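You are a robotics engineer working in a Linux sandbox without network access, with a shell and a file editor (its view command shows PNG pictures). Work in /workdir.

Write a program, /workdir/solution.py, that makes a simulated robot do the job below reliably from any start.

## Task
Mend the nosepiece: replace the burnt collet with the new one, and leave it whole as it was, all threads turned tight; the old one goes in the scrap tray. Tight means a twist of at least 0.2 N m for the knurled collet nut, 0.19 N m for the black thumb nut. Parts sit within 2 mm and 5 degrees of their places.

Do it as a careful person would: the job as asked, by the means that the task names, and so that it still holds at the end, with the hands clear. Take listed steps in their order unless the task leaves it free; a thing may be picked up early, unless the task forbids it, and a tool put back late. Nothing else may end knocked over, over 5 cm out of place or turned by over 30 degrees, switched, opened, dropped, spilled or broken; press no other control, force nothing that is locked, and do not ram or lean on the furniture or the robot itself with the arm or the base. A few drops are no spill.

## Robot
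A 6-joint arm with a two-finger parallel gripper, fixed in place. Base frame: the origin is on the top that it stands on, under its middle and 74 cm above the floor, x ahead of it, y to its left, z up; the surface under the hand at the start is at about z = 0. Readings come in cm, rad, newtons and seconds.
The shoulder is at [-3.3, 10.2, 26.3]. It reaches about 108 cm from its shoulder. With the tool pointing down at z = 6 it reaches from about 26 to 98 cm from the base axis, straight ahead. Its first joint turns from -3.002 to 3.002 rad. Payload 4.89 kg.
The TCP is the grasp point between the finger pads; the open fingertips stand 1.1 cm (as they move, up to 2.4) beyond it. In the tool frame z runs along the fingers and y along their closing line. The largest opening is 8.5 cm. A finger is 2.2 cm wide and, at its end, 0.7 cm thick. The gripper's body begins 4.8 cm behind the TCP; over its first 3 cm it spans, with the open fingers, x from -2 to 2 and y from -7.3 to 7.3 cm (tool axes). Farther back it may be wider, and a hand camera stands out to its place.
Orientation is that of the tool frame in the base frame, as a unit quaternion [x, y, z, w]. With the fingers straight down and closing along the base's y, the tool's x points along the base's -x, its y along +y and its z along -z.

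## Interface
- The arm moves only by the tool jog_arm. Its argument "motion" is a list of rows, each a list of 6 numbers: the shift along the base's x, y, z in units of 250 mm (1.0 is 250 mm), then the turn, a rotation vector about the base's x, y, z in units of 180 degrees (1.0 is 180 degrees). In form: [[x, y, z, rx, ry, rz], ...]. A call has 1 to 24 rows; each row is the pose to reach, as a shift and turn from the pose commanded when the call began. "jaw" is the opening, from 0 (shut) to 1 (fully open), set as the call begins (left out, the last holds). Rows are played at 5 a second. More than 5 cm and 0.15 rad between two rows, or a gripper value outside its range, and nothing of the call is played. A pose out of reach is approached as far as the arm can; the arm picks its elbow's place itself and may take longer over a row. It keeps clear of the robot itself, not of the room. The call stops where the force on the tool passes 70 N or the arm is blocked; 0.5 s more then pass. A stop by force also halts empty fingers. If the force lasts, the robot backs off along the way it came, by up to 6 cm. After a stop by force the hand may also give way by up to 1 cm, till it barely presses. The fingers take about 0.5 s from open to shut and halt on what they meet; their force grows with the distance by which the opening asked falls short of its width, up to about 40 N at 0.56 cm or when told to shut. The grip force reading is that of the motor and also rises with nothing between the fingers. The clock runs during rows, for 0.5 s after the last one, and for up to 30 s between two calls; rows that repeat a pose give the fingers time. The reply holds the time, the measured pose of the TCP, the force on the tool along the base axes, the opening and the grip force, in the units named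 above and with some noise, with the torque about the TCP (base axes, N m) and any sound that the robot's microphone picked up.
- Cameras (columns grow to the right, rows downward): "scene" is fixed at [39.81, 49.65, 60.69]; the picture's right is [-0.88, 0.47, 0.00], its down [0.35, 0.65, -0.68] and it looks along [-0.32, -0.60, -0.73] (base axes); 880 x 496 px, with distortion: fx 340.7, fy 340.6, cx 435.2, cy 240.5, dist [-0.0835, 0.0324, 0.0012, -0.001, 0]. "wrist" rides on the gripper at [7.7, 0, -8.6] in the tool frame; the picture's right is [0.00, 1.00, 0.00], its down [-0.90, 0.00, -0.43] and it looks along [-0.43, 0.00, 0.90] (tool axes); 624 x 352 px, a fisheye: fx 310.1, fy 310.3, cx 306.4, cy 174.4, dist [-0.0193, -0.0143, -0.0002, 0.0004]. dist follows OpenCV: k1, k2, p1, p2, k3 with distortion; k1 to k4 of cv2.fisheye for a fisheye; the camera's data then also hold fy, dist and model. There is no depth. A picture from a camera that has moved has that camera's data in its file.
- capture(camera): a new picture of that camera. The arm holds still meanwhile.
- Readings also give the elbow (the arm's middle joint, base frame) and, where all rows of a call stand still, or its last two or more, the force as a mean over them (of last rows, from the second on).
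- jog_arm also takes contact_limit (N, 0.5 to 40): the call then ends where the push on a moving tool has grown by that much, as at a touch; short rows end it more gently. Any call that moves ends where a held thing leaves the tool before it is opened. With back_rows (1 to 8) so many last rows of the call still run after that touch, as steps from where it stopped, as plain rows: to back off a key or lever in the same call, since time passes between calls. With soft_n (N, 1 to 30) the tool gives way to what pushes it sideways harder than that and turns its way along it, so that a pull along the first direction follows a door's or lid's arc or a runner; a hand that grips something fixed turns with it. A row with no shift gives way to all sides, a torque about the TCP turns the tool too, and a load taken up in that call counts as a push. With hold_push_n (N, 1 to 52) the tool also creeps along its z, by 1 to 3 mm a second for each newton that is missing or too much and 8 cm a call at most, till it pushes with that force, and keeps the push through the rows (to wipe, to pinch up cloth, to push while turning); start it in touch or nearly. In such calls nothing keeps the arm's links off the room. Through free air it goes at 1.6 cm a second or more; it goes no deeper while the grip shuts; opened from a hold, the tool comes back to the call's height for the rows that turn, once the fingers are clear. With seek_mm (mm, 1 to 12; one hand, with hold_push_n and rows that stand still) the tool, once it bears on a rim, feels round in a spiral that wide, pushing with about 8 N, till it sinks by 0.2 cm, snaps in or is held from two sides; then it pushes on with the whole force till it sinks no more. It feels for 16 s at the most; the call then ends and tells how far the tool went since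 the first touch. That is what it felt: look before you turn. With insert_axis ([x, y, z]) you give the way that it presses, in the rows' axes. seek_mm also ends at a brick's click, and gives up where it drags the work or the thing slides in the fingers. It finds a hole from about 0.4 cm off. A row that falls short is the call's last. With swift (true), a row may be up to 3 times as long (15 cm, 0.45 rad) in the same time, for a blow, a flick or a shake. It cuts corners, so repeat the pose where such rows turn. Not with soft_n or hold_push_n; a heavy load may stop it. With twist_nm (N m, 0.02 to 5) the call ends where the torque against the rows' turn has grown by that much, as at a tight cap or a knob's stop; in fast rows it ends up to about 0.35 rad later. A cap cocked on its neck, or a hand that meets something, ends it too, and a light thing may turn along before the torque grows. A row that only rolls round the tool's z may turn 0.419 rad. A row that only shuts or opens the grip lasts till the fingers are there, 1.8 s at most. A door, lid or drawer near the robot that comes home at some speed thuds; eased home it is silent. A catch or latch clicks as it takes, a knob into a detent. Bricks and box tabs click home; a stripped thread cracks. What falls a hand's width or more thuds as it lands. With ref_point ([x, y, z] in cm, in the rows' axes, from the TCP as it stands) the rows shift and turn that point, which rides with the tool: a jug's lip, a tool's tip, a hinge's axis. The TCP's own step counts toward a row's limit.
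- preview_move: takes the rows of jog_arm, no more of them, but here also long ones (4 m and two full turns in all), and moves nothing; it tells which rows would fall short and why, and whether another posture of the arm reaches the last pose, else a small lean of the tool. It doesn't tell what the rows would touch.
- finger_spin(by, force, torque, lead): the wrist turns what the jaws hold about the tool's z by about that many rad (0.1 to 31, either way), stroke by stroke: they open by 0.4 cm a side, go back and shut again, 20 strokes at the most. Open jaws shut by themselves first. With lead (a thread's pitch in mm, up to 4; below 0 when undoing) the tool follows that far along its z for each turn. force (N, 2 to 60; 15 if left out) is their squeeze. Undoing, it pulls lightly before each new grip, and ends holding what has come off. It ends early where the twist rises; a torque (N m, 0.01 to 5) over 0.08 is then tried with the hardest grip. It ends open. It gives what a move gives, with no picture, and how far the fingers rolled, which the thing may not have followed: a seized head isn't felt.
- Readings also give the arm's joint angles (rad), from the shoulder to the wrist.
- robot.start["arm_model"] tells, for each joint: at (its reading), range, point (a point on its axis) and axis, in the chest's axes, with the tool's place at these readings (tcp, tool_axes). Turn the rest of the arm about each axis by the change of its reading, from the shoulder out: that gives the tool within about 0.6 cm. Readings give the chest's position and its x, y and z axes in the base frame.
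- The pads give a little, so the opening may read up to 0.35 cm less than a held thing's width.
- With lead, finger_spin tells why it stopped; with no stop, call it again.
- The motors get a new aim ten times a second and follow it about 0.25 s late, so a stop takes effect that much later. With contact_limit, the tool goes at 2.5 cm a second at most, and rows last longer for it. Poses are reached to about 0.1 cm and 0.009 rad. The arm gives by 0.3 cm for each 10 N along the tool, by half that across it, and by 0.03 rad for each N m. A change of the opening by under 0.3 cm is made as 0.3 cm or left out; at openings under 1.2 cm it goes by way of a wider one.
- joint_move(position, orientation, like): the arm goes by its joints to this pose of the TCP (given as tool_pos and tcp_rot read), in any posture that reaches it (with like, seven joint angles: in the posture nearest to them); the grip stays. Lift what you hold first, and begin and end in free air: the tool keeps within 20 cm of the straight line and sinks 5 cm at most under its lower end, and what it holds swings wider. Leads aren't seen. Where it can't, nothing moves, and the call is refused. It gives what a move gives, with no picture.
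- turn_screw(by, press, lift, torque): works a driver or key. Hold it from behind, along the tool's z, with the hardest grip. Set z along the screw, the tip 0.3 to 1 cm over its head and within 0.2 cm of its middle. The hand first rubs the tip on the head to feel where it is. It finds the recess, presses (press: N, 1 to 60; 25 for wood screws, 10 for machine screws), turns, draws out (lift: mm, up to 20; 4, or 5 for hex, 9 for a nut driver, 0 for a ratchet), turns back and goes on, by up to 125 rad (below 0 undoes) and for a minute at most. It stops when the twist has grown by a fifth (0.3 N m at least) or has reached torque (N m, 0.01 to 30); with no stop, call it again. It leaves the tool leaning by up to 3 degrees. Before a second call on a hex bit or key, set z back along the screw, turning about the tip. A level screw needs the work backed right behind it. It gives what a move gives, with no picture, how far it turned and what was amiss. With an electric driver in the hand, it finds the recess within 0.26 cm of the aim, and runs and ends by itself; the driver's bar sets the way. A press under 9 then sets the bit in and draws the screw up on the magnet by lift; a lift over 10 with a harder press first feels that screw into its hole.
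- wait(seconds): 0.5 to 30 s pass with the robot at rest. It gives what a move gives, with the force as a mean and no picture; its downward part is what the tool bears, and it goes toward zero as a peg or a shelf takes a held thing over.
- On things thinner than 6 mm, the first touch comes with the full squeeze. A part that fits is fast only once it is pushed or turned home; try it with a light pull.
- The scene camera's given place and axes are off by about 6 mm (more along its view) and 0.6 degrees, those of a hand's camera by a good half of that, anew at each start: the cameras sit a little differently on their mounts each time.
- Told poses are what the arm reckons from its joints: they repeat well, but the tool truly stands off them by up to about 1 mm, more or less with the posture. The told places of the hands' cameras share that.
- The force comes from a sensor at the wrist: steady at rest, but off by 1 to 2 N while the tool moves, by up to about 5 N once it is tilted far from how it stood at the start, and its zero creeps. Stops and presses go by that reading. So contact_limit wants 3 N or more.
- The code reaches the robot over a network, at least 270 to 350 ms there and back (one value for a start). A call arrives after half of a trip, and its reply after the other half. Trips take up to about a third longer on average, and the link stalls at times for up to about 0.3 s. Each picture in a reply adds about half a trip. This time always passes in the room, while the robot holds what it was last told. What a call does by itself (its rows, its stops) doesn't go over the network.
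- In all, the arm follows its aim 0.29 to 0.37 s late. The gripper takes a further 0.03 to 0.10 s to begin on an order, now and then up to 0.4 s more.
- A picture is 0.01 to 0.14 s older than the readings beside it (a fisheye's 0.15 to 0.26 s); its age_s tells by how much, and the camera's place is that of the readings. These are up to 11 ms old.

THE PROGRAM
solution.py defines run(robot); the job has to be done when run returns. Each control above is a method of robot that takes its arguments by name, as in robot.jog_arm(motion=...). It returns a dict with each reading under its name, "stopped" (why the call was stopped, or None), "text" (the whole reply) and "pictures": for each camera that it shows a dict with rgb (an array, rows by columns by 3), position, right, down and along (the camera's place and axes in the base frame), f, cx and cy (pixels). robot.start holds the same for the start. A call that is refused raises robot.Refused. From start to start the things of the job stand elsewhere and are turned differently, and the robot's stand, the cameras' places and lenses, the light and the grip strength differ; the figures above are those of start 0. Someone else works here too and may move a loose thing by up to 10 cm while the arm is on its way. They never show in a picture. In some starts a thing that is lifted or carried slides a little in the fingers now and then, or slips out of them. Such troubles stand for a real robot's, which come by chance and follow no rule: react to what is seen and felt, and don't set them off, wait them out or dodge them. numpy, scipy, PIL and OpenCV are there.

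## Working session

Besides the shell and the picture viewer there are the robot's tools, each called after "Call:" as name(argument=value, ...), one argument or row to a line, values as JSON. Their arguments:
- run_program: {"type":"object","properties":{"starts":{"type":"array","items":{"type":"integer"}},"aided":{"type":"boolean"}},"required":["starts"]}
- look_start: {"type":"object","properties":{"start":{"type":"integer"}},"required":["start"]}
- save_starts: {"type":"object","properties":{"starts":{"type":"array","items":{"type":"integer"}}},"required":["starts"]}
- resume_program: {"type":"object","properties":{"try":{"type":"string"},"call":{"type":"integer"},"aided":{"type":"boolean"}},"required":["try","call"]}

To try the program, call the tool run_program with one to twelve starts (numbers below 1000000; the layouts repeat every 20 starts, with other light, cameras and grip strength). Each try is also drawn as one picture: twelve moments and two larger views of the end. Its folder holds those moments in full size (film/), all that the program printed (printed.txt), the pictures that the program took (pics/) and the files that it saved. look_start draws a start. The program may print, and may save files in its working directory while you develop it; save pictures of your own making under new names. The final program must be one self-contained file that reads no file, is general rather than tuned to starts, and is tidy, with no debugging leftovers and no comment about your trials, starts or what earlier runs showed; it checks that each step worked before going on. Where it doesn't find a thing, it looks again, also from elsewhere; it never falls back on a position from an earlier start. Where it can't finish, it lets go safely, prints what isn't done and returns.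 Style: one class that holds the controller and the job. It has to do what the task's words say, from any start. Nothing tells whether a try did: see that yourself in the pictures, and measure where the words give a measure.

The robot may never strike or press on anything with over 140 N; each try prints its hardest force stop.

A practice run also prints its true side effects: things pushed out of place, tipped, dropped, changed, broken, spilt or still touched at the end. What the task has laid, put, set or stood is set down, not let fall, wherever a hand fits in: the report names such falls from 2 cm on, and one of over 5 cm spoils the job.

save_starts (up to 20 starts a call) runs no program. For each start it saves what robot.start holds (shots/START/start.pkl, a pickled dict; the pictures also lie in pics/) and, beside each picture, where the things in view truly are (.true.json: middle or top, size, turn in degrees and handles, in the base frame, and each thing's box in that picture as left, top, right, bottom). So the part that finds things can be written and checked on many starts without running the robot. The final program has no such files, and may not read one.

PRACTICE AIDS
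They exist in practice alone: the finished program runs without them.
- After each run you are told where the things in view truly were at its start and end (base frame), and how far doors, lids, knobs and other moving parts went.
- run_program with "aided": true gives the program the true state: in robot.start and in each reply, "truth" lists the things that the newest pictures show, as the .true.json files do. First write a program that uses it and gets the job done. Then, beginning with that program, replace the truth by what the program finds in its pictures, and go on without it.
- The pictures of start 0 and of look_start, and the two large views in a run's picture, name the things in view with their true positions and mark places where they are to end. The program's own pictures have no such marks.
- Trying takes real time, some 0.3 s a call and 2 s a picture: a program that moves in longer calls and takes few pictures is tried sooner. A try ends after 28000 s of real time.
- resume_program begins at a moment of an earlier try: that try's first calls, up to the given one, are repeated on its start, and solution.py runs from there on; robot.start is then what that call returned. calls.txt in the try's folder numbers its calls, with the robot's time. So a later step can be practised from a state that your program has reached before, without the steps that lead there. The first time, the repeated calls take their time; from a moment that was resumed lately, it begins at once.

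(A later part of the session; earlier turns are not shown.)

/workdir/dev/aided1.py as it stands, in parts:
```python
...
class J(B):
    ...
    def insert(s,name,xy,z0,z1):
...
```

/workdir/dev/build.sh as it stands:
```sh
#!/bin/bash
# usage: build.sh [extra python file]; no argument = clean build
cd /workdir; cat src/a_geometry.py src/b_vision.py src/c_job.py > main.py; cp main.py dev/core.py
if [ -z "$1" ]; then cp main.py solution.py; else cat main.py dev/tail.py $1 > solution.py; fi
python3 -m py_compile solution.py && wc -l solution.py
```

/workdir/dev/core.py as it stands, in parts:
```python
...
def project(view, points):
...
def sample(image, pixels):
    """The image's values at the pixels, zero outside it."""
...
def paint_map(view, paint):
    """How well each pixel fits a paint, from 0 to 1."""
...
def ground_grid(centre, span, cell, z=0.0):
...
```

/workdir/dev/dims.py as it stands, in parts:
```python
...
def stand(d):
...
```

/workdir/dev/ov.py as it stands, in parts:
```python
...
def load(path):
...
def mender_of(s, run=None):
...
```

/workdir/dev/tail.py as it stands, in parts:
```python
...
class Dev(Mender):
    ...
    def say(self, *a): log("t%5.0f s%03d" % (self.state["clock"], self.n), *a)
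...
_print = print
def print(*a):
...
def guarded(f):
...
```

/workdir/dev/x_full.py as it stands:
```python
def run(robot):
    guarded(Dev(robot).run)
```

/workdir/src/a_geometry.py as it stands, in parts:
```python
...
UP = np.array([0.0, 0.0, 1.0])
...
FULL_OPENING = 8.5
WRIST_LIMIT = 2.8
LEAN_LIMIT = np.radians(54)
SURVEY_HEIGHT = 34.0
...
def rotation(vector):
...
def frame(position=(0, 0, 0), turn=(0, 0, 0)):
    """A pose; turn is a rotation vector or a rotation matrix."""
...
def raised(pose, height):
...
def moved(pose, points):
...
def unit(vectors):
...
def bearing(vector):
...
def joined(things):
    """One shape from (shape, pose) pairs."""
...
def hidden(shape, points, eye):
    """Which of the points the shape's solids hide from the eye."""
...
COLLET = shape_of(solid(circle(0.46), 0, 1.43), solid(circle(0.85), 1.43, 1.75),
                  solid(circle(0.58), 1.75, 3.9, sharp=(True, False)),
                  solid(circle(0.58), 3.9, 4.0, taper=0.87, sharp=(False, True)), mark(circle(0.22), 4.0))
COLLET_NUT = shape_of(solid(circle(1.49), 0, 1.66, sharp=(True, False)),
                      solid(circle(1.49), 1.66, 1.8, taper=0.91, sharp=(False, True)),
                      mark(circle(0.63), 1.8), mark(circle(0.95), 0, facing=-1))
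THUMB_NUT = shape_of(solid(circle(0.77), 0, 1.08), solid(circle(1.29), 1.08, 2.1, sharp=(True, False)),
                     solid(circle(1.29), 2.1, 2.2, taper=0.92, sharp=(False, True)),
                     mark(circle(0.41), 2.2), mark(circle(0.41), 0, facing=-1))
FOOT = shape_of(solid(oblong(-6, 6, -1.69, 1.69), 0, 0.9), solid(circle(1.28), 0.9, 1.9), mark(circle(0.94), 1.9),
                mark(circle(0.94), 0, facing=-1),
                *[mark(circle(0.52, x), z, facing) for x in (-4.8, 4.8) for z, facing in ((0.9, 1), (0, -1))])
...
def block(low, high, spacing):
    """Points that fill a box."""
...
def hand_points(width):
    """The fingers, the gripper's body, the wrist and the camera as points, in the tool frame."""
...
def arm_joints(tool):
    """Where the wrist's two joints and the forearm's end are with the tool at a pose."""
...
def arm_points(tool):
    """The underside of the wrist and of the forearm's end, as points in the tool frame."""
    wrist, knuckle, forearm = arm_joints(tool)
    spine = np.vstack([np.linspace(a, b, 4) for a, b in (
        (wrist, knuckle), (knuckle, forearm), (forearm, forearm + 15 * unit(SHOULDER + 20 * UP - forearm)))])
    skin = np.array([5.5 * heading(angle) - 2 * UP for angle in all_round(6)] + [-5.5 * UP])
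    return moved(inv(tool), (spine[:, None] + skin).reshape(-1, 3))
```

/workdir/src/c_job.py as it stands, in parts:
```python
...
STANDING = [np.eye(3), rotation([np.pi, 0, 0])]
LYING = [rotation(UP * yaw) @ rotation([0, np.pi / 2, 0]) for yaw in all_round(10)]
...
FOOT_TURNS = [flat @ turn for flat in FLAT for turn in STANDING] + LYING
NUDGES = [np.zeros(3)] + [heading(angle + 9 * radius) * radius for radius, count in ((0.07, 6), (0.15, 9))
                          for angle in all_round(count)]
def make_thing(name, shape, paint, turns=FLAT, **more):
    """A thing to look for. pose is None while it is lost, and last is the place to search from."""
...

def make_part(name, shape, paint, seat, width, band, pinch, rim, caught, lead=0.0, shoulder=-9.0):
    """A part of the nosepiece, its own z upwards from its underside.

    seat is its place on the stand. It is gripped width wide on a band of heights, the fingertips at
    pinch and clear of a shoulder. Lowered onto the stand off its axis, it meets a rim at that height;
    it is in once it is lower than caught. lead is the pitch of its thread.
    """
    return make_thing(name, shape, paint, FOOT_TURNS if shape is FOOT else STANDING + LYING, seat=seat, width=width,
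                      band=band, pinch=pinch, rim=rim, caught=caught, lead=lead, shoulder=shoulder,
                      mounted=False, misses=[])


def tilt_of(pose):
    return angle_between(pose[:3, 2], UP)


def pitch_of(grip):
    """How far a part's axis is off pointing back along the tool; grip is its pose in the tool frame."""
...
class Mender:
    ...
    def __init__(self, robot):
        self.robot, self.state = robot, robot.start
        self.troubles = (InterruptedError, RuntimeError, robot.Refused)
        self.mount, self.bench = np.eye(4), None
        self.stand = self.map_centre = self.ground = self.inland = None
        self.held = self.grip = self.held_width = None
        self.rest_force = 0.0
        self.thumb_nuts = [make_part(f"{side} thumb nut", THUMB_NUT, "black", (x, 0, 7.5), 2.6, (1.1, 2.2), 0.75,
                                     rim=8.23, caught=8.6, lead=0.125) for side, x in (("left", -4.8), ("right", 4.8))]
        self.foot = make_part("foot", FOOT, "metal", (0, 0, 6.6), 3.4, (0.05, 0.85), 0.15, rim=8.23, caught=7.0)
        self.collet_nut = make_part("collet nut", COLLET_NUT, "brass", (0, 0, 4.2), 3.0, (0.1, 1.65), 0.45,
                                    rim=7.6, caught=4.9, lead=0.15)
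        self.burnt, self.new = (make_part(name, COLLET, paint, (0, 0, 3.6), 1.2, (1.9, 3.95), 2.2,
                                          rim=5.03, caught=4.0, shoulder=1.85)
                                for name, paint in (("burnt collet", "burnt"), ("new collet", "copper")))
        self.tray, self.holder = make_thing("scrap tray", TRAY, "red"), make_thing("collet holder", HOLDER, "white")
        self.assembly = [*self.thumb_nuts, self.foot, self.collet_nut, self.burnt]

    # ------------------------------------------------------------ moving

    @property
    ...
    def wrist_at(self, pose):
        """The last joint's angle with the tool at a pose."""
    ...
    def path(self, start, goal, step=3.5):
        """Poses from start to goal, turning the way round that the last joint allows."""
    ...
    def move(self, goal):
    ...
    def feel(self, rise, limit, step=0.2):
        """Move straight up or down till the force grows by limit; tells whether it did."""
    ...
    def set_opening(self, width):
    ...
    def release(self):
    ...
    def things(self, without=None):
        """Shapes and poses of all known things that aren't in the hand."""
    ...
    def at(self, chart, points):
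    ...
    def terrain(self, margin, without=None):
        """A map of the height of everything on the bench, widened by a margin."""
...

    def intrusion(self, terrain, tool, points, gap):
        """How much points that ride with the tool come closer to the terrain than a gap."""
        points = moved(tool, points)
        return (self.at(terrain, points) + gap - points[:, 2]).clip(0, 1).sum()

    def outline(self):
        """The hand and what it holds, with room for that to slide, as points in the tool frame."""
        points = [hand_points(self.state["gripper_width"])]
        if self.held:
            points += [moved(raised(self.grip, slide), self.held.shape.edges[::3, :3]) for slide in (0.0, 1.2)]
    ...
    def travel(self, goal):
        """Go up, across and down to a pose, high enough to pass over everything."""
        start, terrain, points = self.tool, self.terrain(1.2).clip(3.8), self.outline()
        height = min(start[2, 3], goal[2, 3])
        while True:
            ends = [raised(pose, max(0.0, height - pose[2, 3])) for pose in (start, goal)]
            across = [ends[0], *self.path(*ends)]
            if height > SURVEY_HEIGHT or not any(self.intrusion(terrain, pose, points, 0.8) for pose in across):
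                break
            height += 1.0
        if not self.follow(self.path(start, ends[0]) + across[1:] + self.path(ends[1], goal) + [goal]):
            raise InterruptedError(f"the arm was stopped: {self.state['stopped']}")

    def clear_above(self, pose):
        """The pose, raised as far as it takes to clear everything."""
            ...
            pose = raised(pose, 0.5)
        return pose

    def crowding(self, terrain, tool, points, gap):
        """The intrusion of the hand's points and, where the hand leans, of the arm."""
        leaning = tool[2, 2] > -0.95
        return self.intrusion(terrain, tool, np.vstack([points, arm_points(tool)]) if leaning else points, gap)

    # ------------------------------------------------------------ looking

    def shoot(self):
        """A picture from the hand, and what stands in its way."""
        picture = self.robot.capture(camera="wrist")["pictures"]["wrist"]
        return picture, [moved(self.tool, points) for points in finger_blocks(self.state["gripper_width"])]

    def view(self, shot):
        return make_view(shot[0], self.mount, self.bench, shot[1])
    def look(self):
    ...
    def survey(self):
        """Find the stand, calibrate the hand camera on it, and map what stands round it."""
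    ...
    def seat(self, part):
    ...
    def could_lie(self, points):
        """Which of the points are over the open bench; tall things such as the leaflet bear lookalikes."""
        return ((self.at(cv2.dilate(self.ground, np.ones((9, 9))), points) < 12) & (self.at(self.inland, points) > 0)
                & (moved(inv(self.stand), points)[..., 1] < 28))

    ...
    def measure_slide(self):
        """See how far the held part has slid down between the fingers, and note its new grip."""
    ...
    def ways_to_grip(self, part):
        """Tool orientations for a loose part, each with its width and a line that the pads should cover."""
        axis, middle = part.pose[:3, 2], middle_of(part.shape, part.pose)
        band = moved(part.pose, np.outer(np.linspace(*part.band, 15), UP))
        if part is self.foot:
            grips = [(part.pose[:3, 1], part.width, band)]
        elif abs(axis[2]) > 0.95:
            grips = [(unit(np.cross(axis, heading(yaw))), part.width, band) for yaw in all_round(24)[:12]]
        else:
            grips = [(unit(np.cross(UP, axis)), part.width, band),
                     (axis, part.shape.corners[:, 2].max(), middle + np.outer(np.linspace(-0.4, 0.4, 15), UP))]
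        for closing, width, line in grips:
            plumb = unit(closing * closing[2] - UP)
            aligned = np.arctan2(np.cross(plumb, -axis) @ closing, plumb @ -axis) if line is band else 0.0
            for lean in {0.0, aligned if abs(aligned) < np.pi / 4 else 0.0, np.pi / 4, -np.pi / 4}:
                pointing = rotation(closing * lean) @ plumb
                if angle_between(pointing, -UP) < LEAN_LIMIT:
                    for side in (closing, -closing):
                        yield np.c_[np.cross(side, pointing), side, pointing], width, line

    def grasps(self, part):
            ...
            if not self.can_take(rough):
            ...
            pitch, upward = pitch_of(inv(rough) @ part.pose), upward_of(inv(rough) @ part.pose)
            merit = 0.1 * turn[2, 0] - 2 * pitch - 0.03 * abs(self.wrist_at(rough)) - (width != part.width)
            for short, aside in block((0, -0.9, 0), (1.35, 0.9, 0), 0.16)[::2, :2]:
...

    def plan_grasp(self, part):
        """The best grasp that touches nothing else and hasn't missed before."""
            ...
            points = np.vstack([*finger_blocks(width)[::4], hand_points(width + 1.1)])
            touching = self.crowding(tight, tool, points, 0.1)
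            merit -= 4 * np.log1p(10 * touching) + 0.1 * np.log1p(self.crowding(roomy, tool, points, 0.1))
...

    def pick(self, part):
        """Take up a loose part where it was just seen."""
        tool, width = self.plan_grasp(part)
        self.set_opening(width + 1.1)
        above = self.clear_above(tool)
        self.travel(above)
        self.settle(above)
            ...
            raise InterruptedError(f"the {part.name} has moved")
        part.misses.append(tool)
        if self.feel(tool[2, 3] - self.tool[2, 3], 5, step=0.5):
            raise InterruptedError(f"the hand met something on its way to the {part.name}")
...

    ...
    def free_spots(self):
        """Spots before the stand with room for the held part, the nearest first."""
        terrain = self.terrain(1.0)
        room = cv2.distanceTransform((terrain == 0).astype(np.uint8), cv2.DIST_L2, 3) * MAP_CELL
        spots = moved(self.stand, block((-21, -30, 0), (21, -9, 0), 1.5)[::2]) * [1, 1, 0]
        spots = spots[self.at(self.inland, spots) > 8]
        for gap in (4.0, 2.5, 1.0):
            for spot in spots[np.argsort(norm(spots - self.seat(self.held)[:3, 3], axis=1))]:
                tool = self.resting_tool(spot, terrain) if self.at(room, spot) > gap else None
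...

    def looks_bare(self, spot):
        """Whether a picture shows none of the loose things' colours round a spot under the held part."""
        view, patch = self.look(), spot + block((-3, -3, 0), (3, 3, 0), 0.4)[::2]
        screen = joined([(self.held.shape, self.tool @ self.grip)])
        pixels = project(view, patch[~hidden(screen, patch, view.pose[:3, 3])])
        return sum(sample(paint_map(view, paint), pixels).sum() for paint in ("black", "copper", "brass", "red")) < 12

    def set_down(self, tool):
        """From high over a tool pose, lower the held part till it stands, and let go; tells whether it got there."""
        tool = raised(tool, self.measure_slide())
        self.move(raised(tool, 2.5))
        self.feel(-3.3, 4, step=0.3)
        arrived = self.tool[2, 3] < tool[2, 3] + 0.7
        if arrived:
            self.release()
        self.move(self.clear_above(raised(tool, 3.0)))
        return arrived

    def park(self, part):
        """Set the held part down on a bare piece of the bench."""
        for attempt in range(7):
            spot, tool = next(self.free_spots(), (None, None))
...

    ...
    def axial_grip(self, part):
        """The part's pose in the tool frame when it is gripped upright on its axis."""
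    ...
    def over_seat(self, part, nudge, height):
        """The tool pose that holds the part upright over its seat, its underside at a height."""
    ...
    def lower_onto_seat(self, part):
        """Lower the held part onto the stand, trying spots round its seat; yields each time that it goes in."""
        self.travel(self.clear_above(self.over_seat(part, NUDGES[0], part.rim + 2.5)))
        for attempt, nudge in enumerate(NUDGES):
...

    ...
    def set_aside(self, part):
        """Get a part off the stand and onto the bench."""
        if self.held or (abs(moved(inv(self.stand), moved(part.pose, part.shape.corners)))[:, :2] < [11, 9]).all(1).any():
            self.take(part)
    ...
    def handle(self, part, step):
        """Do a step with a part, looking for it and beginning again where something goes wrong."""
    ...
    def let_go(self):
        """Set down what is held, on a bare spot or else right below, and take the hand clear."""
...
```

```bash
cd /workdir && python3 - <<'E'
p='src/c_job.py'; s=open(p).read()
def rep(a,b):
    global s
    assert s.count(a)==1,(s.count(a),a)
    s=s.replace(a,b)
# arm clearance on the way
rep('''    def intrusion(self, terrain, tool, points, gap):
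        """How much points that ride with the tool come closer to the terrain than a gap."""
        points = moved(tool, points)
        return (self.at(terrain, points) + gap - points[:, 2]).clip(0, 1).sum()
''','''    def intrusion(self, terrain, tool, points, gap):
        """How much points that ride with the tool, and the arm if it leans, come closer to the terrain than a gap."""
        points = moved(tool, points)
        hand = (self.at(terrain, points) + gap - points[:, 2]).clip(0, 1).sum()
        if tool[2, 2] < -0.95:
            return hand
        points = arm_points(tool)
        return np.inf if (self.at(terrain, points) + gap > points[:, 2]).any() else hand
''')
a=s.index('    def crowding(self'); b=s.index('    # ------------------------------------------------------------ looking')
s=s[:a]+s[b:]
s=s.replace('self.crowding(','self.intrusion(')
rep("0.1 * np.log1p(self.intrusion(roomy, tool, points, 0.1))","0.1 * np.log1p(min(self.intrusion(roomy, tool, points, 0.1), 1e4))")
rep('''        tool, width = self.plan_grasp(part)
        self.set_opening(width + 1.1)
''','''        tool, width = self.plan_grasp(part)
        part.misses.append(tool)
        self.set_opening(width + 1.1)
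''')
rep('''        part.misses.append(tool)
        if self.feel(''','''        if self.feel(''')
# more ways to grip
rep('''            grips = [(unit(np.cross(UP, axis)), part.width, band),
                     (axis, part.shape.corners[:, 2].max(), middle + np.outer(np.linspace(-0.4, 0.4, 15), UP))]
''','''            grips = [(rotation(axis * roll) @ unit(np.cross(UP, axis)), part.width, band) for roll in (0, -0.3, 0.3)]
            grips += [(axis, part.shape.corners[:, 2].max(), middle + np.outer(np.linspace(-0.4, 0.4, 15), UP))]
''')
rep("for lean in {0.0, aligned if abs(aligned) < np.pi / 4 else 0.0, np.pi / 4, -np.pi / 4}:",
    "for lean in {aligned if abs(aligned) < np.pi / 4 else 0.0, *np.radians([-45, -15, 0, 15, 45])}:")
rep("merit = 0.1 * turn[2, 0] - 2 * pitch - 0.03 * abs(self.wrist_at(rough)) - (width != part.width)",
    "merit = 0.1 * turn[2, 0] - abs(turn[2, 1]) - 2 * pitch - (width != part.width)\n            merit -= 0.03 * abs(self.wrist_at(rough))")
rep("(moved(inv(self.stand), points)[..., 1] < 28))","(moved(inv(self.stand), points)[..., 1] < 33))")
# parking
rep('''        """Spots before the stand with room for the held part, the nearest first."""''',
    '''        """Spots beside and before the stand with room for the held part, the nearest to its seat first."""''')
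rep('''        spots = moved(self.stand, block((-21, -30, 0), (21, -9, 0), 1.5)[::2]) * [1, 1, 0]
        spots = spots[self.at(self.inland, spots) > 8]
        for gap in (4.0, 2.5, 1.0):
''','''        spots = moved(self.stand, block((-22, -28, 0), (22, 0, 0), 1.001)[::2]) * [1, 1, 0]
        spots = spots[(self.at(self.inland, spots) > 8) & (norm(spots, axis=1) < EASY_REACH)]
        for gap in (0.9,) if pitch_of(self.grip) < 0.12 else (4.0, 2.5, 0.9):
''')
rep('''        screen = joined([(self.held.shape, self.tool @ self.grip)])
''','''        patch = patch[self.at(self.terrain(1.0), patch) == 0]
        screen = joined(self.things() + [(self.held.shape, self.tool @ self.grip)])
''')
rep("< [11, 9]).all(1).any():","< [8.5, 6.5]).all(1).any():")
open(p,'w').write(s)
p='src/a_geometry.py'; s=open(p).read()
rep('''    """The underside of the wrist and of the forearm's end, as points in the tool frame."""''','''    """The underside of the wrist and of the forearm's end, as points in the base frame."""''')
rep("    return moved(inv(tool), (spine[:, None] + skin).reshape(-1, 3))","    return (spine[:, None] + skin).reshape(-1, 3)")
rep("WRIST_LIMIT = 2.8\n","EASY_REACH = 93.0\nWRIST_LIMIT = 2.8\n")
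open(p,'w').write(s)
E
dev/build.sh dev/x_full.py; cat > /tmp/v6.py <<'E'
import sys,time; sys.path.insert(0,'/workdir/dev')
from ov import *
np.set_printoptions(precision=2, suppress=True, linewidth=200)
run='runs/018_start9'
s=load(run+'/s085.pkl'); m=mender_of(s,run); part=m.by_name['left thumb nut']
t=time.time()
try:
    tool,w=m.plan_grasp(part); print(tool,w, np.array(arm_joints(tool)), time.time()-t, m.intrusion(m.terrain(0.15,part),tool,hand_points(w+1.1),0.1))
except RuntimeError as e: print(e)
for run in ('runs/017_start1','runs/017_start13','runs/017_start7','runs/016_start2','runs/017_start16','runs/017_start5'):
    s=load(run+'/s010.pkl'); m=mender_of(s,run); print(run, m.stand[:3,3])
    for p in m.assembly: p.pose=m.seat(p)
    for part in m.assembly[:4]:
        m.held,m.grip,m.held_width=part,m.axial_grip(part),part.width
        t=time.time(); spot,tool=next(m.free_spots()); part.pose=tool@m.grip; m.held=None
        print('  ',part.name,moved(inv(m.stand),spot),round(np.degrees(bearing((inv(m.stand)@tool)[:3,0]))),round(m.wrist_at(tool),2),round(time.time()-t,1))
E
python3 /tmp/v6.py
```

```text
1397 solution.py
[[ -0.66  -0.73   0.2  100.13]
 [ -0.76   0.63  -0.18  -3.31]
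 [  0.    -0.27  -0.96   3.05]
 [  0.     0.     0.     1.  ]] 2.6 [[ 95.23   0.94  26.36]
 [ 85.59   2.3   24.09]
 [ 83.82 -10.28  24.09]] 0.2487940788269043 0.0
runs/017_start1 [ 19.99 -74.87   0.01]
   left thumb nut [-11.    -0.     0.03] 0 0.01 0.1
   right thumb nut [11.    0.   -0.04] 0 0.01 0.1
   foot [ -0.   -10.    -0.02] 0 0.14 0.3
   collet nut [-11.    -5.     0.02] 45 -0.72 0.2
runs/017_start13 [80.   -5.11 -0.01]
   left thumb nut [-11.    -0.     0.01] 165 -0.03 0.1
   right thumb nut [11.   -0.    0.01] 165 0.05 0.1
   foot [  0.   -11.    -0.02] 165 -0.12 0.5
   collet nut [11. -5. -0.] -135 -1.06 0.3
runs/017_start7 [74.95  9.94  0.  ]
   left thumb nut [-11.    -0.     0.02] 0 -0.05 0.1
   right thumb nut [11.    0.   -0.03] 0 -0.07 0.1
   foot [ -2.   -10.    -0.02] 0 0.09 0.3
   collet nut [-11.    -5.     0.01] 45 -0.77 0.2
runs/016_start2 [80.01 -4.96  0.01]
   left thumb nut [-11.     0.    -0.02] 165 -0.03 0.1
   right thumb nut [11. -0.  0.] 165 0.05 0.1
   foot [  0.   -11.    -0.03] 165 -0.13 0.5
   collet nut [11. -5. -0.] -135 -1.06 0.3
runs/017_start16 [75.05  4.94  0.01]
   left thumb nut [-11.   0.  -0.] 0 -0.11 0.1
   right thumb nut [11.    0.   -0.01] -15 0.11 0.1
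   foot [  2.   -10.    -0.02] 0 0.02 0.2
   collet nut [-11.    -5.    -0.01] -45 0.74 0.3
runs/017_start5 [74.97 -5.08  0.03]
   left thumb nut [-11.    -0.    -0.01] -15 0.03 0.1
   right thumb nut [11.   -0.   -0.05] -15 -0.06 0.1
   foot [ -0.   -10.    -0.02] 0 -0.13 0.3
   collet nut [11.   -5.   -0.04] 45 -1.02 0.2
```

```bash
cd /workdir && python3 - <<'E'
p='src/c_job.py'; s=open(p).read()
def rep(a,b):
    global s
    assert s.count(a)==1,(s.count(a),a)
    s=s.replace(a,b)
rep('''def make_part(name, shape, paint, seat, width, band, pinch, rim, caught, lead=0.0, shoulder=-9.0):''',
    '''def make_part(name, shape, paint, **measures):''')
a=s.index('    seat is its place on the stand.'); b=s.index('def tilt_of')
s=s[:a]+'''    seat is its place on the stand and berth its place on the bench, both in the stand's frame.
    It is gripped width wide on a band of heights, the fingertips at pinch and clear of a shoulder.
    Lowered onto the stand off its axis, it meets a rim at that height; it is in once it is lower
    than caught. lead is the pitch of its thread.
    """
    return make_thing(name, shape, paint, FOOT_TURNS if shape is FOOT else STANDING + LYING,
                      mounted=False, misses=[], **{"lead": 0.0, "shoulder": -np.inf, **measures})


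'''+s[b:]
a=s.index('        self.thumb_nuts = ['); b=s.index('        self.tray, self.holder = ')
s=s[:a]+'''        self.thumb_nuts = [
            make_part(f"{name} thumb nut", THUMB_NUT, "black", seat=(4.8 * side, 0, 7.5), berth=(11 * side, 0, 0),
                      width=2.6, band=(1.1, 2.2), pinch=0.75, rim=8.23, caught=8.6, lead=0.125)
            for name, side in (("left", -1), ("right", 1))]
        self.foot = make_part("foot", FOOT, "metal", seat=(0, 0, 6.6), berth=(0, -17, 0),
                              width=3.4, band=(0.05, 0.85), pinch=0.15, rim=8.23, caught=7.0)
        self.collet_nut = make_part("collet nut", COLLET_NUT, "brass", seat=(0, 0, 4.2), berth=(0, -10, 0),
                                    width=3.0, band=(0.1, 1.65), pinch=0.45, rim=7.6, caught=4.9, lead=0.15)
        self.burnt, self.new = (
            make_part(f"{name} collet", COLLET, paint, seat=(0, 0, 3.6), berth=(8, -12, 0),
                      width=1.2, band=(1.9, 3.95), pinch=2.2, shoulder=1.85, rim=5.03, caught=4.0)
            for name, paint in (("burnt", "burnt"), ("new", "copper")))
'''+s[b:]
rep("the nearest to its seat first","the nearest to its berth first")
rep("norm(spots - self.seat(self.held)[:3, 3], axis=1)","norm(spots - moved(self.stand, self.held.berth), axis=1)")
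a=s.index('    def looks_bare'); b=s.index('    def park(')
s=s[:a]+'''    def looks_bare(self, spot):
        """Whether a picture shows none of the loose things' colours round a spot under the held part."""
        view, held = self.look(), (self.held.shape, self.tool @ self.grip)
        patch = ground_grid(spot, 8, 0.4).reshape(-1, 3)
        near = norm(patch[:, None, :2] - moved(held[1], held[0].edges[:, :3])[:, :2], axis=2).min(1) < 1.8
        patch = patch[near & (self.at(self.terrain(1.0), patch) == 0)]
        pixels = project(view, patch[~hidden(joined([held, *self.things()]), patch, view.pose[:3, 3])])
        return sum(sample(paint_map(view, paint), pixels).sum() for paint in ("black", "copper", "brass", "red")) < 12

    def set_down(self, tool):
        """From high over a tool pose, lower the held part till it stands, and let go; tells whether it got there."""
        tool = raised(tool, self.measure_slide())
        if not self.feel(tool[2, 3] + 1.0 - self.tool[2, 3], 5, step=0.5):
            self.feel(-1.8, 4, step=0.3)
        arrived = self.tool[2, 3] < tool[2, 3] + 0.7
        if arrived:
            self.release()
        self.move(self.clear_above(raised(tool, 3.0)))
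        return arrived

'''+s[b:]
rep("self.travel(self.clear_above(self.over_seat(part, NUDGES[0], part.rim + 2.5)))","self.travel(self.clear_above(self.over_seat(part, NUDGES[0], part.rim + 1.5)))")
open(p,'w').write(s)
E
dev/build.sh dev/x_full.py; python3 /tmp/v6.py | tail -20
cat > dev/x_recover.py <<'E'
import random
class Recover(Dev):
    """practice only: drops one part over and over on its way and gets it upright in the hand again"""
    def drop(self, part):
        self.travel(self.clear_above(self.over_seat(part, NUDGES[0], part.rim + 1.5)))
        b = moved(self.stand, part.berth) - self.seat(part)[:3, 3]; b[2] = 0
        d = unit(b) * random.uniform(0.6, 4.5 if "thumb" in part.name else 7.5) + np.r_[np.random.randn(2) * 0.2, 0]
        self.move(frame(d) @ self.tool); self.held = None
        self.say("  DROP", part.name, moved(inv(self.stand), self.tool[:3, 3]))
        self.set_opening(self.held_width + 0.8)
        part.pose, part.last, part.mounted = None, self.tool[:3, 3], False
    def run(self):
        self.survey()
        kind = int(open_kind(self))
        part = [self.thumb_nuts[0], self.thumb_nuts[1], self.collet_nut, self.foot][kind]
        if kind >= 2:
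            for p in self.thumb_nuts: self.handle(p, self.set_aside)
        if kind == 2: self.handle(self.foot, self.set_aside)
        n = 0
        try:
            while self.state["clock"] < 1500:
                self.handle(part, self.take_upright); self.drop(part); n += 1
        except self.troubles as t: print("Stopped", t)
        _print(part.name, "drops", n); self.let_go()
def open_kind(m): return random.choice([0, 1, 0, 1, 2, 2, 3]) if KIND is None else KIND
KIND = None
def run(robot):
    guarded(Recover(robot).run)
E
dev/build.sh dev/x_recover.py
```

```text
1402 solution.py
runs/017_start7 [74.95  9.94  0.  ]
   left thumb nut [-11.    -0.     0.02] 0 -0.05 0.0
   right thumb nut [11.    0.   -0.03] 0 -0.07 0.0
   foot [ -0.   -17.    -0.03] 15 -0.08 0.0
   collet nut [ -0.   -10.    -0.02] 0 0.09 0.0
runs/016_start2 [80.01 -4.96  0.01]
   left thumb nut [-11.     0.    -0.02] 165 -0.03 0.0
   right thumb nut [11. -0.  0.] 165 0.05 0.0
   foot [  0.   -17.    -0.04] 150 0.06 0.0
   collet nut [  0.   -10.    -0.03] 165 -0.11 0.0
runs/017_start16 [75.05  4.94  0.01]
   left thumb nut [-11.   0.  -0.] 0 -0.11 0.0
   right thumb nut [11.    0.   -0.01] -15 0.11 0.0
   foot [ -0.   -17.    -0.02] 0 0.12 0.0
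   collet nut [ -0.   -11.    -0.02] -30 0.56 0.1
runs/017_start5 [74.97 -5.08  0.03]
   left thumb nut [-11.    -0.    -0.01] -15 0.03 0.0
   right thumb nut [11.   -0.   -0.05] -15 -0.06 0.0
   foot [ -0.   -17.    -0.01] 0 -0.02 0.0
   collet nut [ -0.   -10.    -0.02] 0 -0.13 0.0
1428 solution.py
```

Call:
run_program(
  starts=[0,1,2,5,9,13,16,19],
  aided=true,
)

```text
start 0: the program ran to its end; ended at 1533 s after 739 calls; force stops 0; side effects: none; picture: runs/019_start0/film.png
truly, at the start (base frame, cm): new collet middle [73.3, 19.8, 2.0], turned 127.0 degrees; aluminium foot middle [75.0, 10.0, 7.6], turned -180.0 degrees; knurled collet nut middle [75.0, 10.0, 5.1], turned -180.0 degrees; black thumb nut middle [79.8, 10.0, 8.6], turned -180.0 degrees; black thumb nut middle [70.2, 10.0, 8.6], turned -180.0 degrees; gun scrap top [51.2, -3.4, 0.4], turned -152.0 degrees
truly, at the end (base frame, cm): new collet middle [73.3, 19.8, 2.0], turned 127.0 degrees; aluminium foot middle [75.0, 10.0, 7.6], turned -180.0 degrees; knurled collet nut middle [75.0, 10.0, 5.1], turned -180.0 degrees; black thumb nut middle [79.8, 10.0, 8.6], turned -180.0 degrees; black thumb nut middle [63.3, 6.0, 1.1], turned -34.0 degrees; burnt collet middle [75.0, 10.0, 5.6], turned -180.0 degrees; gun scrap top [50.0, -4.1, 0.4], turned -146.0 degrees; white collet holder middle [54.1, 12.1, 1.1], turned 177.0 degrees; scrap tray middle [50.0, -4.1, 1.5], turned -146.0 degrees; leaflet middle [93.1, -22.4, 13.3], turned -172.0 degrees
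Trying again: the right thumb nut has moved.
right thumb nut drops 9

start 1: the program ran to its end; ended at 994 s after 494 calls; force stops 0; side effects: gun nut on the floor; picture: runs/019_start1/film.png
truly, at the start (base frame, cm): new collet middle [10.8, -67.2, 2.0], turned -130.0 degrees; aluminium foot middle [20.0, -75.0, 7.5], turned 90.0 degrees; knurled collet nut middle [20.0, -75.0, 5.1], turned 90.0 degrees; black thumb nut middle [20.0, -79.8, 8.6], turned 90.0 degrees; black thumb nut middle [20.0, -70.2, 8.6], turned 90.0 degrees; burnt collet middle [20.0, -75.0, 5.6], turned 90.0 degrees; gun scrap top [11.5, -55.2, 0.4], turned 91.0 degrees; scrap tray middle [11.5, -55.2, 1.5], turned 91.0 degrees; white collet holder middle [22.0, -55.0, 1.1], turned 90.0 degrees; two-way radio middle [-19.0, -28.0, 9.2], turned 102.0 degrees
truly, at the end (base frame, cm): new collet middle [10.8, -67.2, 2.0], turned -130.0 degrees; aluminium foot middle [37.3, -75.0, 1.0], turned 107.0 degrees; black thumb nut middle [20.0, -85.8, 1.1], turned 56.0 degrees; black thumb nut middle [19.6, -64.1, 1.1], turned 60.0 degrees; burnt collet middle [20.0, -75.0, 5.6], turned 90.0 degrees; gun scrap top [11.5, -55.2, 0.4], turned 91.0 degrees; scrap tray middle [11.5, -55.2, 1.5], turned 91.0 degrees; white collet holder middle [22.0, -55.0, 1.1], turned 90.0 degrees; pencil middle [-22.0, -51.0, 0.4], turned 102.0 degrees
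Stopped the collet nut is nowhere to be seen
collet nut drops 4

start 2: the program ran to its end; ended at 966 s after 467 calls; force stops 0; side effects: none; picture: runs/019_start2/film.png
truly, at the start (base frame, cm): new collet middle [64.0, 4.5, 2.0], turned -108.0 degrees; aluminium foot middle [80.0, -5.0, 7.6], turned 0.0 degrees; knurled collet nut middle [80.0, -5.0, 5.1], turned 0.0 degrees; black thumb nut middle [75.2, -5.0, 8.6], turned 0.0 degrees; black thumb nut middle [84.8, -5.0, 8.6], turned 0.0 degrees; gun scrap top [96.3, 14.7, 0.4], turned -9.0 degrees; leaflet middle [57.1, 20.2, 13.3], turned -6.0 degrees
truly, at the end (base frame, cm): new collet middle [64.0, 4.5, 2.0], turned -108.0 degrees; aluminium foot middle [80.1, -22.1, 1.0], turned -29.0 degrees; knurled collet nut middle [111.8, -24.6, 1.5], turned -10.0 degrees; black thumb nut middle [69.1, -4.9, 1.1], turned -36.0 degrees; black thumb nut middle [91.7, -5.1, 1.2], turned -58.0 degrees; burnt collet middle [80.0, -5.0, 5.6], turned 0.0 degrees; gun scrap top [96.3, 14.7, 0.4], turned -9.0 degrees; white collet holder middle [100.0, -7.0, 1.1], turned 0.0 degrees; scrap tray middle [96.3, 14.7, 1.5], turned -9.0 degrees
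Trying again: the right thumb nut slipped out of the fingers.
Trying again: the collet nut slipped out of the fingers.
Trying again: the collet nut slipped out of the fingers.
Trying again: the arm was stopped: stopped in row 1: the held thing left the tool; the commanded pose is now the measured one.
Stopped the collet nut lies where it can't be gripped
collet nut drops 3

start 5: the program ran to its end; ended at 1141 s after 551 calls; force stops 0; side effects: none; picture: runs/019_start5/film.png
truly, at the start (base frame, cm): new collet middle [57.5, 8.7, 2.0], turned 68.0 degrees; aluminium foot middle [75.0, -5.0, 7.6], turned -180.0 degrees; knurled collet nut middle [75.0, -5.0, 5.1], turned -180.0 degrees; black thumb nut middle [79.8, -5.0, 8.6], turned -180.0 degrees; black thumb nut middle [70.2, -5.0, 8.6], turned -180.0 degrees; gun scrap top [50.7, -19.9, 0.4], turned -170.0 degrees
truly, at the end (base frame, cm): new collet middle [57.5, 8.7, 2.0], turned 68.0 degrees; aluminium foot middle [75.0, -5.0, 7.6], turned -180.0 degrees; knurled collet nut middle [75.0, -5.0, 5.1], turned -180.0 degrees; black thumb nut middle [89.7, -26.3, 1.2], turned -43.0 degrees; black thumb nut middle [70.2, -5.0, 8.6], turned -180.0 degrees; gun scrap top [50.7, -19.9, 0.4], turned -170.0 degrees; leaflet middle [97.7, -36.1, 13.3], turned -168.0 degrees
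Trying again: the left thumb nut slipped out of the fingers.
Trying again: the left thumb nut has moved.
Trying again: the left thumb nut has moved.
Trying again: the left thumb nut has moved.
Trying again: the left thumb nut has moved.
Trying again: the left thumb nut has moved.
Trying again: the left thumb nut has moved.
Trying again: the left thumb nut has moved.
Trying again: the left thumb nut has moved.
Trying again: the left thumb nut has moved.
Trying again: the left thumb nut has moved.
Trying again: the left thumb nut has moved.
Trying again: the left thumb nut has moved.
Stopped the left thumb nut could not be handled
left thumb nut drops 4

start 9: the program ran to its end; ended at 1273 s after 573 calls; force stops 0; side effects: none; picture: runs/019_start9/film.png
truly, at the start (base frame, cm): new collet middle [68.1, 16.1, 2.0], turned -130.0 degrees; aluminium foot middle [75.0, 0.0, 7.6], turned -180.0 degrees; knurled collet nut middle [75.0, 0.0, 5.1], turned -180.0 degrees; black thumb nut middle [79.8, 0.0, 8.6], turned -180.0 degrees; black thumb nut middle [70.2, 0.0, 8.6], turned -180.0 degrees; gun scrap top [50.0, -9.3, 0.4], turned -178.0 degrees; white collet holder middle [55.0, 2.0, 1.1], turned -180.0 degrees; scrap tray middle [50.0, -9.3, 1.5], turned -178.0 degrees
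truly, at the end (base frame, cm): new collet middle [68.1, 16.1, 2.0], turned -130.0 degrees; aluminium foot middle [75.0, 0.0, 7.6], turned -180.0 degrees; knurled collet nut middle [75.0, 0.0, 5.1], turned -180.0 degrees; black thumb nut middle [79.8, 0.0, 8.6], turned -180.0 degrees; black thumb nut middle [54.4, -5.8, 1.1], turned -46.0 degrees; gun scrap top [75.6, 9.8, 0.9], turned -90.0 degrees; white collet holder middle [54.7, 4.2, 1.1], turned -163.0 degrees; scrap tray middle [75.6, 9.9, 2.0], turned -90.0 degrees; pencil middle [51.0, -42.0, 0.4], turned -168.0 degrees
Trying again: the right thumb nut slipped out of the fingers.
Stopped the right thumb nut lies where it can't be gripped
right thumb nut drops 6

start 13: the program ran to its end; ended at 1768 s after 811 calls; force stops 0; side effects: none; picture: runs/019_start13/film.png
truly, at the start (base frame, cm): new collet middle [65.8, -0.2, 2.0], turned 90.0 degrees; aluminium foot middle [80.0, -5.0, 7.6], turned 0.0 degrees; knurled collet nut middle [80.0, -5.0, 5.1], turned 0.0 degrees; black thumb nut middle [75.2, -5.0, 8.6], turned 0.0 degrees; black thumb nut middle [84.8, -5.0, 8.6], turned 0.0 degrees; gun scrap top [95.7, 8.8, 0.4], turned -7.0 degrees; leaflet middle [60.8, 19.1, 13.3], turned -8.0 degrees
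truly, at the end (base frame, cm): new collet middle [65.8, -0.2, 2.0], turned 90.0 degrees; aluminium foot middle [80.0, -5.0, 7.6], turned 0.0 degrees; knurled collet nut middle [80.0, -5.0, 5.1], turned 0.0 degrees; black thumb nut middle [75.2, -5.0, 8.6], turned 0.0 degrees; black thumb nut middle [96.0, 0.4, 1.3], turned -119.0 degrees; burnt collet middle [80.0, -5.0, 5.6], turned 0.0 degrees; gun scrap top [95.9, 9.8, 0.4], turned -12.0 degrees; white collet holder middle [101.7, -7.1, 1.1], turned -10.0 degrees; scrap tray middle [95.9, 9.8, 1.5], turned -12.0 degrees; leaflet middle [60.8, 19.1, 13.3], turned -8.0 degrees
right thumb nut drops 8

start 16: the program ran to its end; ended at 566 s after 272 calls; force stops 0; side effects: none; picture: runs/019_start16/film.png
truly, at the start (base frame, cm): new collet middle [76.8, 11.6, 2.0], turned 18.0 degrees; aluminium foot middle [75.0, 5.0, 7.6], turned -180.0 degrees; knurled collet nut middle [75.0, 5.0, 5.1], turned -180.0 degrees; black thumb nut middle [79.8, 5.0, 8.6], turned -180.0 degrees; black thumb nut middle [70.2, 5.0, 8.6], turned -180.0 degrees; gun scrap top [51.6, -10.8, 0.4], turned -162.0 degrees; two-way radio middle [28.0, -34.0, 9.3], turned -168.0 degrees; pencil middle [51.0, -37.0, 0.4], turned -168.0 degrees; scrap tray middle [51.6, -10.8, 1.5], turned -162.0 degrees
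truly, at the end (base frame, cm): new collet middle [76.8, 11.6, 2.0], turned 18.0 degrees; aluminium foot middle [75.0, 5.0, 7.6], turned -180.0 degrees; knurled collet nut middle [75.0, 5.0, 5.1], turned -180.0 degrees; black thumb nut middle [89.1, 21.5, 1.2], turned -173.0 degrees; black thumb nut middle [70.2, 5.0, 8.6], turned -180.0 degrees; burnt collet middle [75.0, 5.0, 5.6], turned -180.0 degrees; gun scrap top [51.6, -10.8, 0.4], turned -162.0 degrees; leaflet middle [93.8, -27.0, 13.3], turned -168.0 degrees; white collet holder middle [55.0, 7.0, 1.1], turned 180.0 degrees
Trying again: the left thumb nut slipped out of the fingers.
Stopped the left thumb nut slipped out of the fingers
left thumb nut drops 1

start 19: the program ran to its end; ended at 1430 s after 680 calls; force stops 0; side effects: none; picture: runs/019_start19/film.png
truly, at the start (base frame, cm): new collet middle [81.8, 25.7, 2.0], turned 18.0 degrees; aluminium foot middle [75.0, 10.0, 7.6], turned -180.0 degrees; knurled collet nut middle [75.0, 10.0, 5.1], turned -180.0 degrees; black thumb nut middle [79.8, 10.0, 8.6], turned -180.0 degrees; black thumb nut middle [70.2, 10.0, 8.6], turned -180.0 degrees; gun scrap top [51.1, -1.3, 0.4], turned 154.0 degrees
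truly, at the end (base frame, cm): new collet middle [81.8, 25.7, 2.0], turned 18.0 degrees; aluminium foot middle [75.0, 10.0, 7.6], turned -180.0 degrees; knurled collet nut middle [75.0, 10.0, 5.1], turned -180.0 degrees; black thumb nut middle [79.8, 10.0, 8.6], turned -180.0 degrees; black thumb nut middle [124.8, -18.9, 1.3], turned 162.0 degrees; burnt collet middle [75.0, 10.0, 5.6], turned -180.0 degrees; gun scrap top [50.2, -2.6, 0.4], turned 152.0 degrees; leaflet middle [86.6, -22.8, 13.3], turned 177.0 degrees
Trying again: the right thumb nut slipped out of the fingers.
Stopped the right thumb nut lies where it can't be gripped
right thumb nut drops 6
```

```bash
cd /workdir; for s in 9; do echo "--- $s"; grep -v "settle left\|free?\|sight\|still.*True" runs/019_start$s/log.txt | cut -c1-190 ; done
```

```text
--- 9
t   52 s009 survey 50s stand [74.99 -0.04  0.02] yaw 179.85 [75.0, 0.0, 7.6] mount [-0.07  0.05  0.74] [-0.12  0.21  0.18]
t   52 s009 == take_upright right thumb nut calls 12
t  176 s009   DROP right thumb nut [ 7.7   0.18 13.94]
t  178 s009 == take_upright right thumb nut calls 69
t  213 s015   identify right thumb nut 0.69 at [12.13  0.25  1.11] tilt 180 err [-0.03 -0.06  0.03] true tilt 180 n37 1.3s
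t  213 s015   plan right thumb nut w 2.6 z 2.75 slant 15 pitch 165 [ 0.02 -0.    0.53] q6 0.02 intr 0.00 8.0s
t  249 s019   slide right thumb nut 0.00 at [ 12.92 -10.94   8.15] tilt 180 err [0.   0.04 0.06] true tilt 179
t  256 s019   felt 4 z 2.80 base 2.25 [0.3, -0.6, 0.5]
t  258 s019   release right thumb nut at [ 12.89 -10.95   1.14] tilt 180
t  278 s022   identify right thumb nut 0.64 at [ 12.91 -10.85   1.13] tilt 180 (no truth) n37 1.3s
t  278 s022   plan right thumb nut w 2.6 z 2.62 slant 45 pitch 135 [0.42 0.   0.96] q6 0.12 intr 0.00 3.2s
t  310 s026   slide right thumb nut 0.00 at [ 13.03 -11.01   8.51] tilt 90 err [-0.11  0.02  0.03] true tilt 90
t  317 s026   felt 4 z 2.43 base 1.39 [1.0, -0.4, 0.6]
t  318 s026   release right thumb nut at [ 13.   -11.06   1.38] tilt 90
t  340 s029   identify right thumb nut 0.54 at [ 13.01 -11.34   1.35] tilt 91 err [ 0.01 -0.07  0.06] true tilt 90 n37 1.9s
t  340 s029   plan right thumb nut w 2.6 z 2.64 slant 45 pitch 46 [0.88 0.   2.68] q6 -0.15 intr 0.00 0.9s
t  375 s033   slide right thumb nut 0.00 at [ 13.04 -10.99   8.07] tilt 0 err [-0.11 -0.01 -0.01] true tilt 1
t  382 s033   felt 4 z 2.46 base -0.02 [0.9, -0.7, 1.4]
t  384 s033   release right thumb nut at [ 13.01 -10.99   1.06] tilt 0
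t  406 s036   identify right thumb nut 0.61 at [ 12.88 -10.91   1.14] tilt 0 err [-0.05 -0.09  0.06] true tilt 0 n37 1.1s
t  406 s036   plan right thumb nut w 2.6 z 3.23 slant 0 pitch 0 [ 0.   -0.    3.18] q6 -0.04 intr 0.00 1.7s
t  439 s038   DROP right thumb nut [ 9.12  0.12 13.77]
t  440 s038 == take_upright right thumb nut calls 162
t  475 s044   identify right thumb nut 0.65 at [9.12 0.19 1.15] tilt 0 err [-0.02 -0.11  0.07] true tilt 0 n39 1.6s
t  475 s044   plan right thumb nut w 2.6 z 3.40 slant 0 pitch 0 [-0.   -0.    3.33] q6 -0.23 intr 0.00 2.8s
t  513 s046   DROP right thumb nut [ 7.57 -0.5  14.07]
t  515 s046 == take_upright right thumb nut calls 189
t  550 s052   identify right thumb nut 0.51 at [ 8.68 -0.38  1.21] tilt 66 err [ 0.01 -0.04  0.03] true tilt 65 n39 1.2s
t  550 s052   plan right thumb nut w 2.6 z 3.21 slant 47 pitch 20 [-0.2   0.    3.38] q6 2.68 intr 0.00 0.6s
t  589 s056   slide right thumb nut 0.00 at [ 12.92 -10.97   8.09] tilt 0 err [-0.1  -0.03 -0.  ] true tilt 1
t  596 s056   felt 4 z 3.17 base 0.03 [0.3, -1.1, 0.9]
t  598 s056   release right thumb nut at [ 12.9  -10.97   1.12] tilt 0
t  618 s059   identify right thumb nut 0.61 at [ 12.81 -10.92   1.12] tilt 0 err [ 0.01 -0.09  0.03] true tilt 0 n37 1.2s
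t  618 s059   plan right thumb nut w 2.6 z 3.21 slant 0 pitch 0 [-0.    0.    3.18] q6 -0.04 intr 0.00 1.4s
t  654 s061   DROP right thumb nut [ 7.01  0.25 13.86]
t  655 s061 == take_upright right thumb nut calls 238
t  690 s067   identify right thumb nut 0.67 at [12.68 -0.01  1.12] tilt 180 err [ 0.01 -0.09  0.05] true tilt 180 n37 1.2s
t  690 s067   plan right thumb nut w 2.6 z 2.74 slant 15 pitch 165 [ 0.47 -0.    0.38] q6 -0.26 intr 0.00 8.9s
t  717 s071   slide right thumb nut 0.00 at [ 12.92 -10.96   8.08] tilt 180 err [ 0.   -0.04 -0.01] true tilt 180
t  724 s071   felt 4 z 2.72 base 2.24 [1.3, -0.6, 0.6]
t  726 s071   release right thumb nut at [ 12.87 -10.99   1.13] tilt 180
t  746 s074   identify right thumb nut 0.65 at [ 12.87 -10.91   1.11] tilt 180 (no truth) n37 1.1s
t  746 s074   plan right thumb nut w 2.6 z 2.61 slant 45 pitch 135 [0.42 0.   0.96] q6 -0.17 intr 0.00 6.0s
t  784 s078   slide right thumb nut 0.00 at [ 13.09 -11.06   8.46] tilt 90 err [-0.06 -0.03 -0.02] true tilt 90
t  791 s078   felt 4 z 2.46 base 1.45 [1.6, -0.4, 1.3]
t  793 s078   release right thumb nut at [ 13.07 -11.09   1.43] tilt 90
t  814 s081   identify right thumb nut 0.49 at [ 13.03 -11.27   1.34] tilt 91 err [-0.   -0.04  0.06] true tilt 90 n37 2.6s
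t  814 s081   plan right thumb nut w 2.6 z 2.64 slant 45 pitch 46 [1.03 0.   2.83] q6 -0.16 intr 0.00 0.7s
t  850 s085   slide right thumb nut 0.00 at [ 13.01 -11.     8.04] tilt 0 err [-0.19  0.   -0.05] true tilt 1
t  857 s085   felt 4 z 2.69 base -0.01 [2.1, -0.7, 1.2]
t  858 s085   release right thumb nut at [ 13.   -11.02   1.08] tilt 0
t  880 s088   identify right thumb nut 0.65 at [ 12.84 -10.96   1.12] tilt 0 err [-0.02 -0.04  0.03] true tilt 0 n37 1.8s
t  880 s088   plan right thumb nut w 2.6 z 3.21 slant 0 pitch 0 [0.   0.   3.18] q6 -0.04 intr 0.00 1.6s
t  918 s090   DROP right thumb nut [ 6.28  0.09 13.84]
t  919 s090 == take_upright right thumb nut calls 332
t  956 s096   identify right thumb nut 0.38 at [19.05  7.92  1.32] tilt 90 err [ 0.03 -0.11  0.06] true tilt 90 n37 1.8s
t  977 s099   identify right thumb nut 0.25 at [-2.67  1.26  1.29] tilt 132 err [-2.13 -1.3  -7.29] true tilt 0 n25 1.9s
t 1016 s105   identify right thumb nut 0.40 at [19.03  7.92  1.34] tilt 90 err [ 0.04 -0.11  0.08] true tilt 90 n37 2.0s
t 1016 s105   plan right thumb nut w 2.6 z 3.09 slant 45 pitch 45 [ 0.72 -0.    3.14] q6 0.50 intr 0.00 0.8s
t 1056 s109   slide right thumb nut 0.00 at [ 13.04 -10.93   8.1 ] tilt 0 err [-0.11 -0.17  0.01] true tilt 1
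t 1059 s109   felt 5 z 8.45 base 5.73 [2.9, -1.5, 1.8]
t 1064 s111   slide right thumb nut 0.00 at [ 21.99 -11.99   7.85] tilt 1 err [-0.16 -0.09  0.06] true tilt 1
t 1067 s111   felt 5 z 8.49 base 5.75 [1.8, -1.1, 1.4]
t 1072 s113   slide right thumb nut 0.00 at [ -0.   -13.05   7.84] tilt 0 err [-0.37 -0.28  0.14] true tilt 11
PRINT Trying again: the right thumb nut slipped out of the fingers.
t 1118 s119   identify right thumb nut 0.46 at [ -5.27 -21.41   1.27] tilt 65 err [ 0.02 -0.04  0.07] true tilt 65 n37 1.4s
t 1118 s119   plan right thumb nut w 2.6 z 2.69 slant 45 pitch 20 [-0.41  0.    3.08] q6 0.31 intr 0.00 0.4s
t 1156 s124   slide right thumb nut 0.00 at [ 14.99 -19.     8.07] tilt 0 err [0.05 0.01 0.07] true tilt 1
t 1163 s124   felt 4 z 3.09 base 0.06 [0.5, 0.0, 0.8]
t 1164 s124   release right thumb nut at [ 14.96 -18.96   1.16] tilt 0
t 1185 s127   identify right thumb nut 0.63 at [ 15.06 -18.9    1.12] tilt 0 err [-0.02 -0.1   0.03] true tilt 0 n37 1.8s
t 1185 s127   plan right thumb nut w 2.6 z 3.20 slant 0 pitch 0 [0.   0.   3.18] q6 0.10 intr 0.00 1.8s
t 1216 s129   DROP right thumb nut [ 5.98 -0.17 13.87]
t 1217 s129 == take_upright right thumb nut calls 427
t 1255 s135   identify right thumb nut 0.71 at [20.59  5.91  1.08] tilt 180 err [-0.01 -0.1   0.01] true tilt 180 n37 1.5s
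PRINT Stopped the right thumb nut lies where it can't be gripped
```

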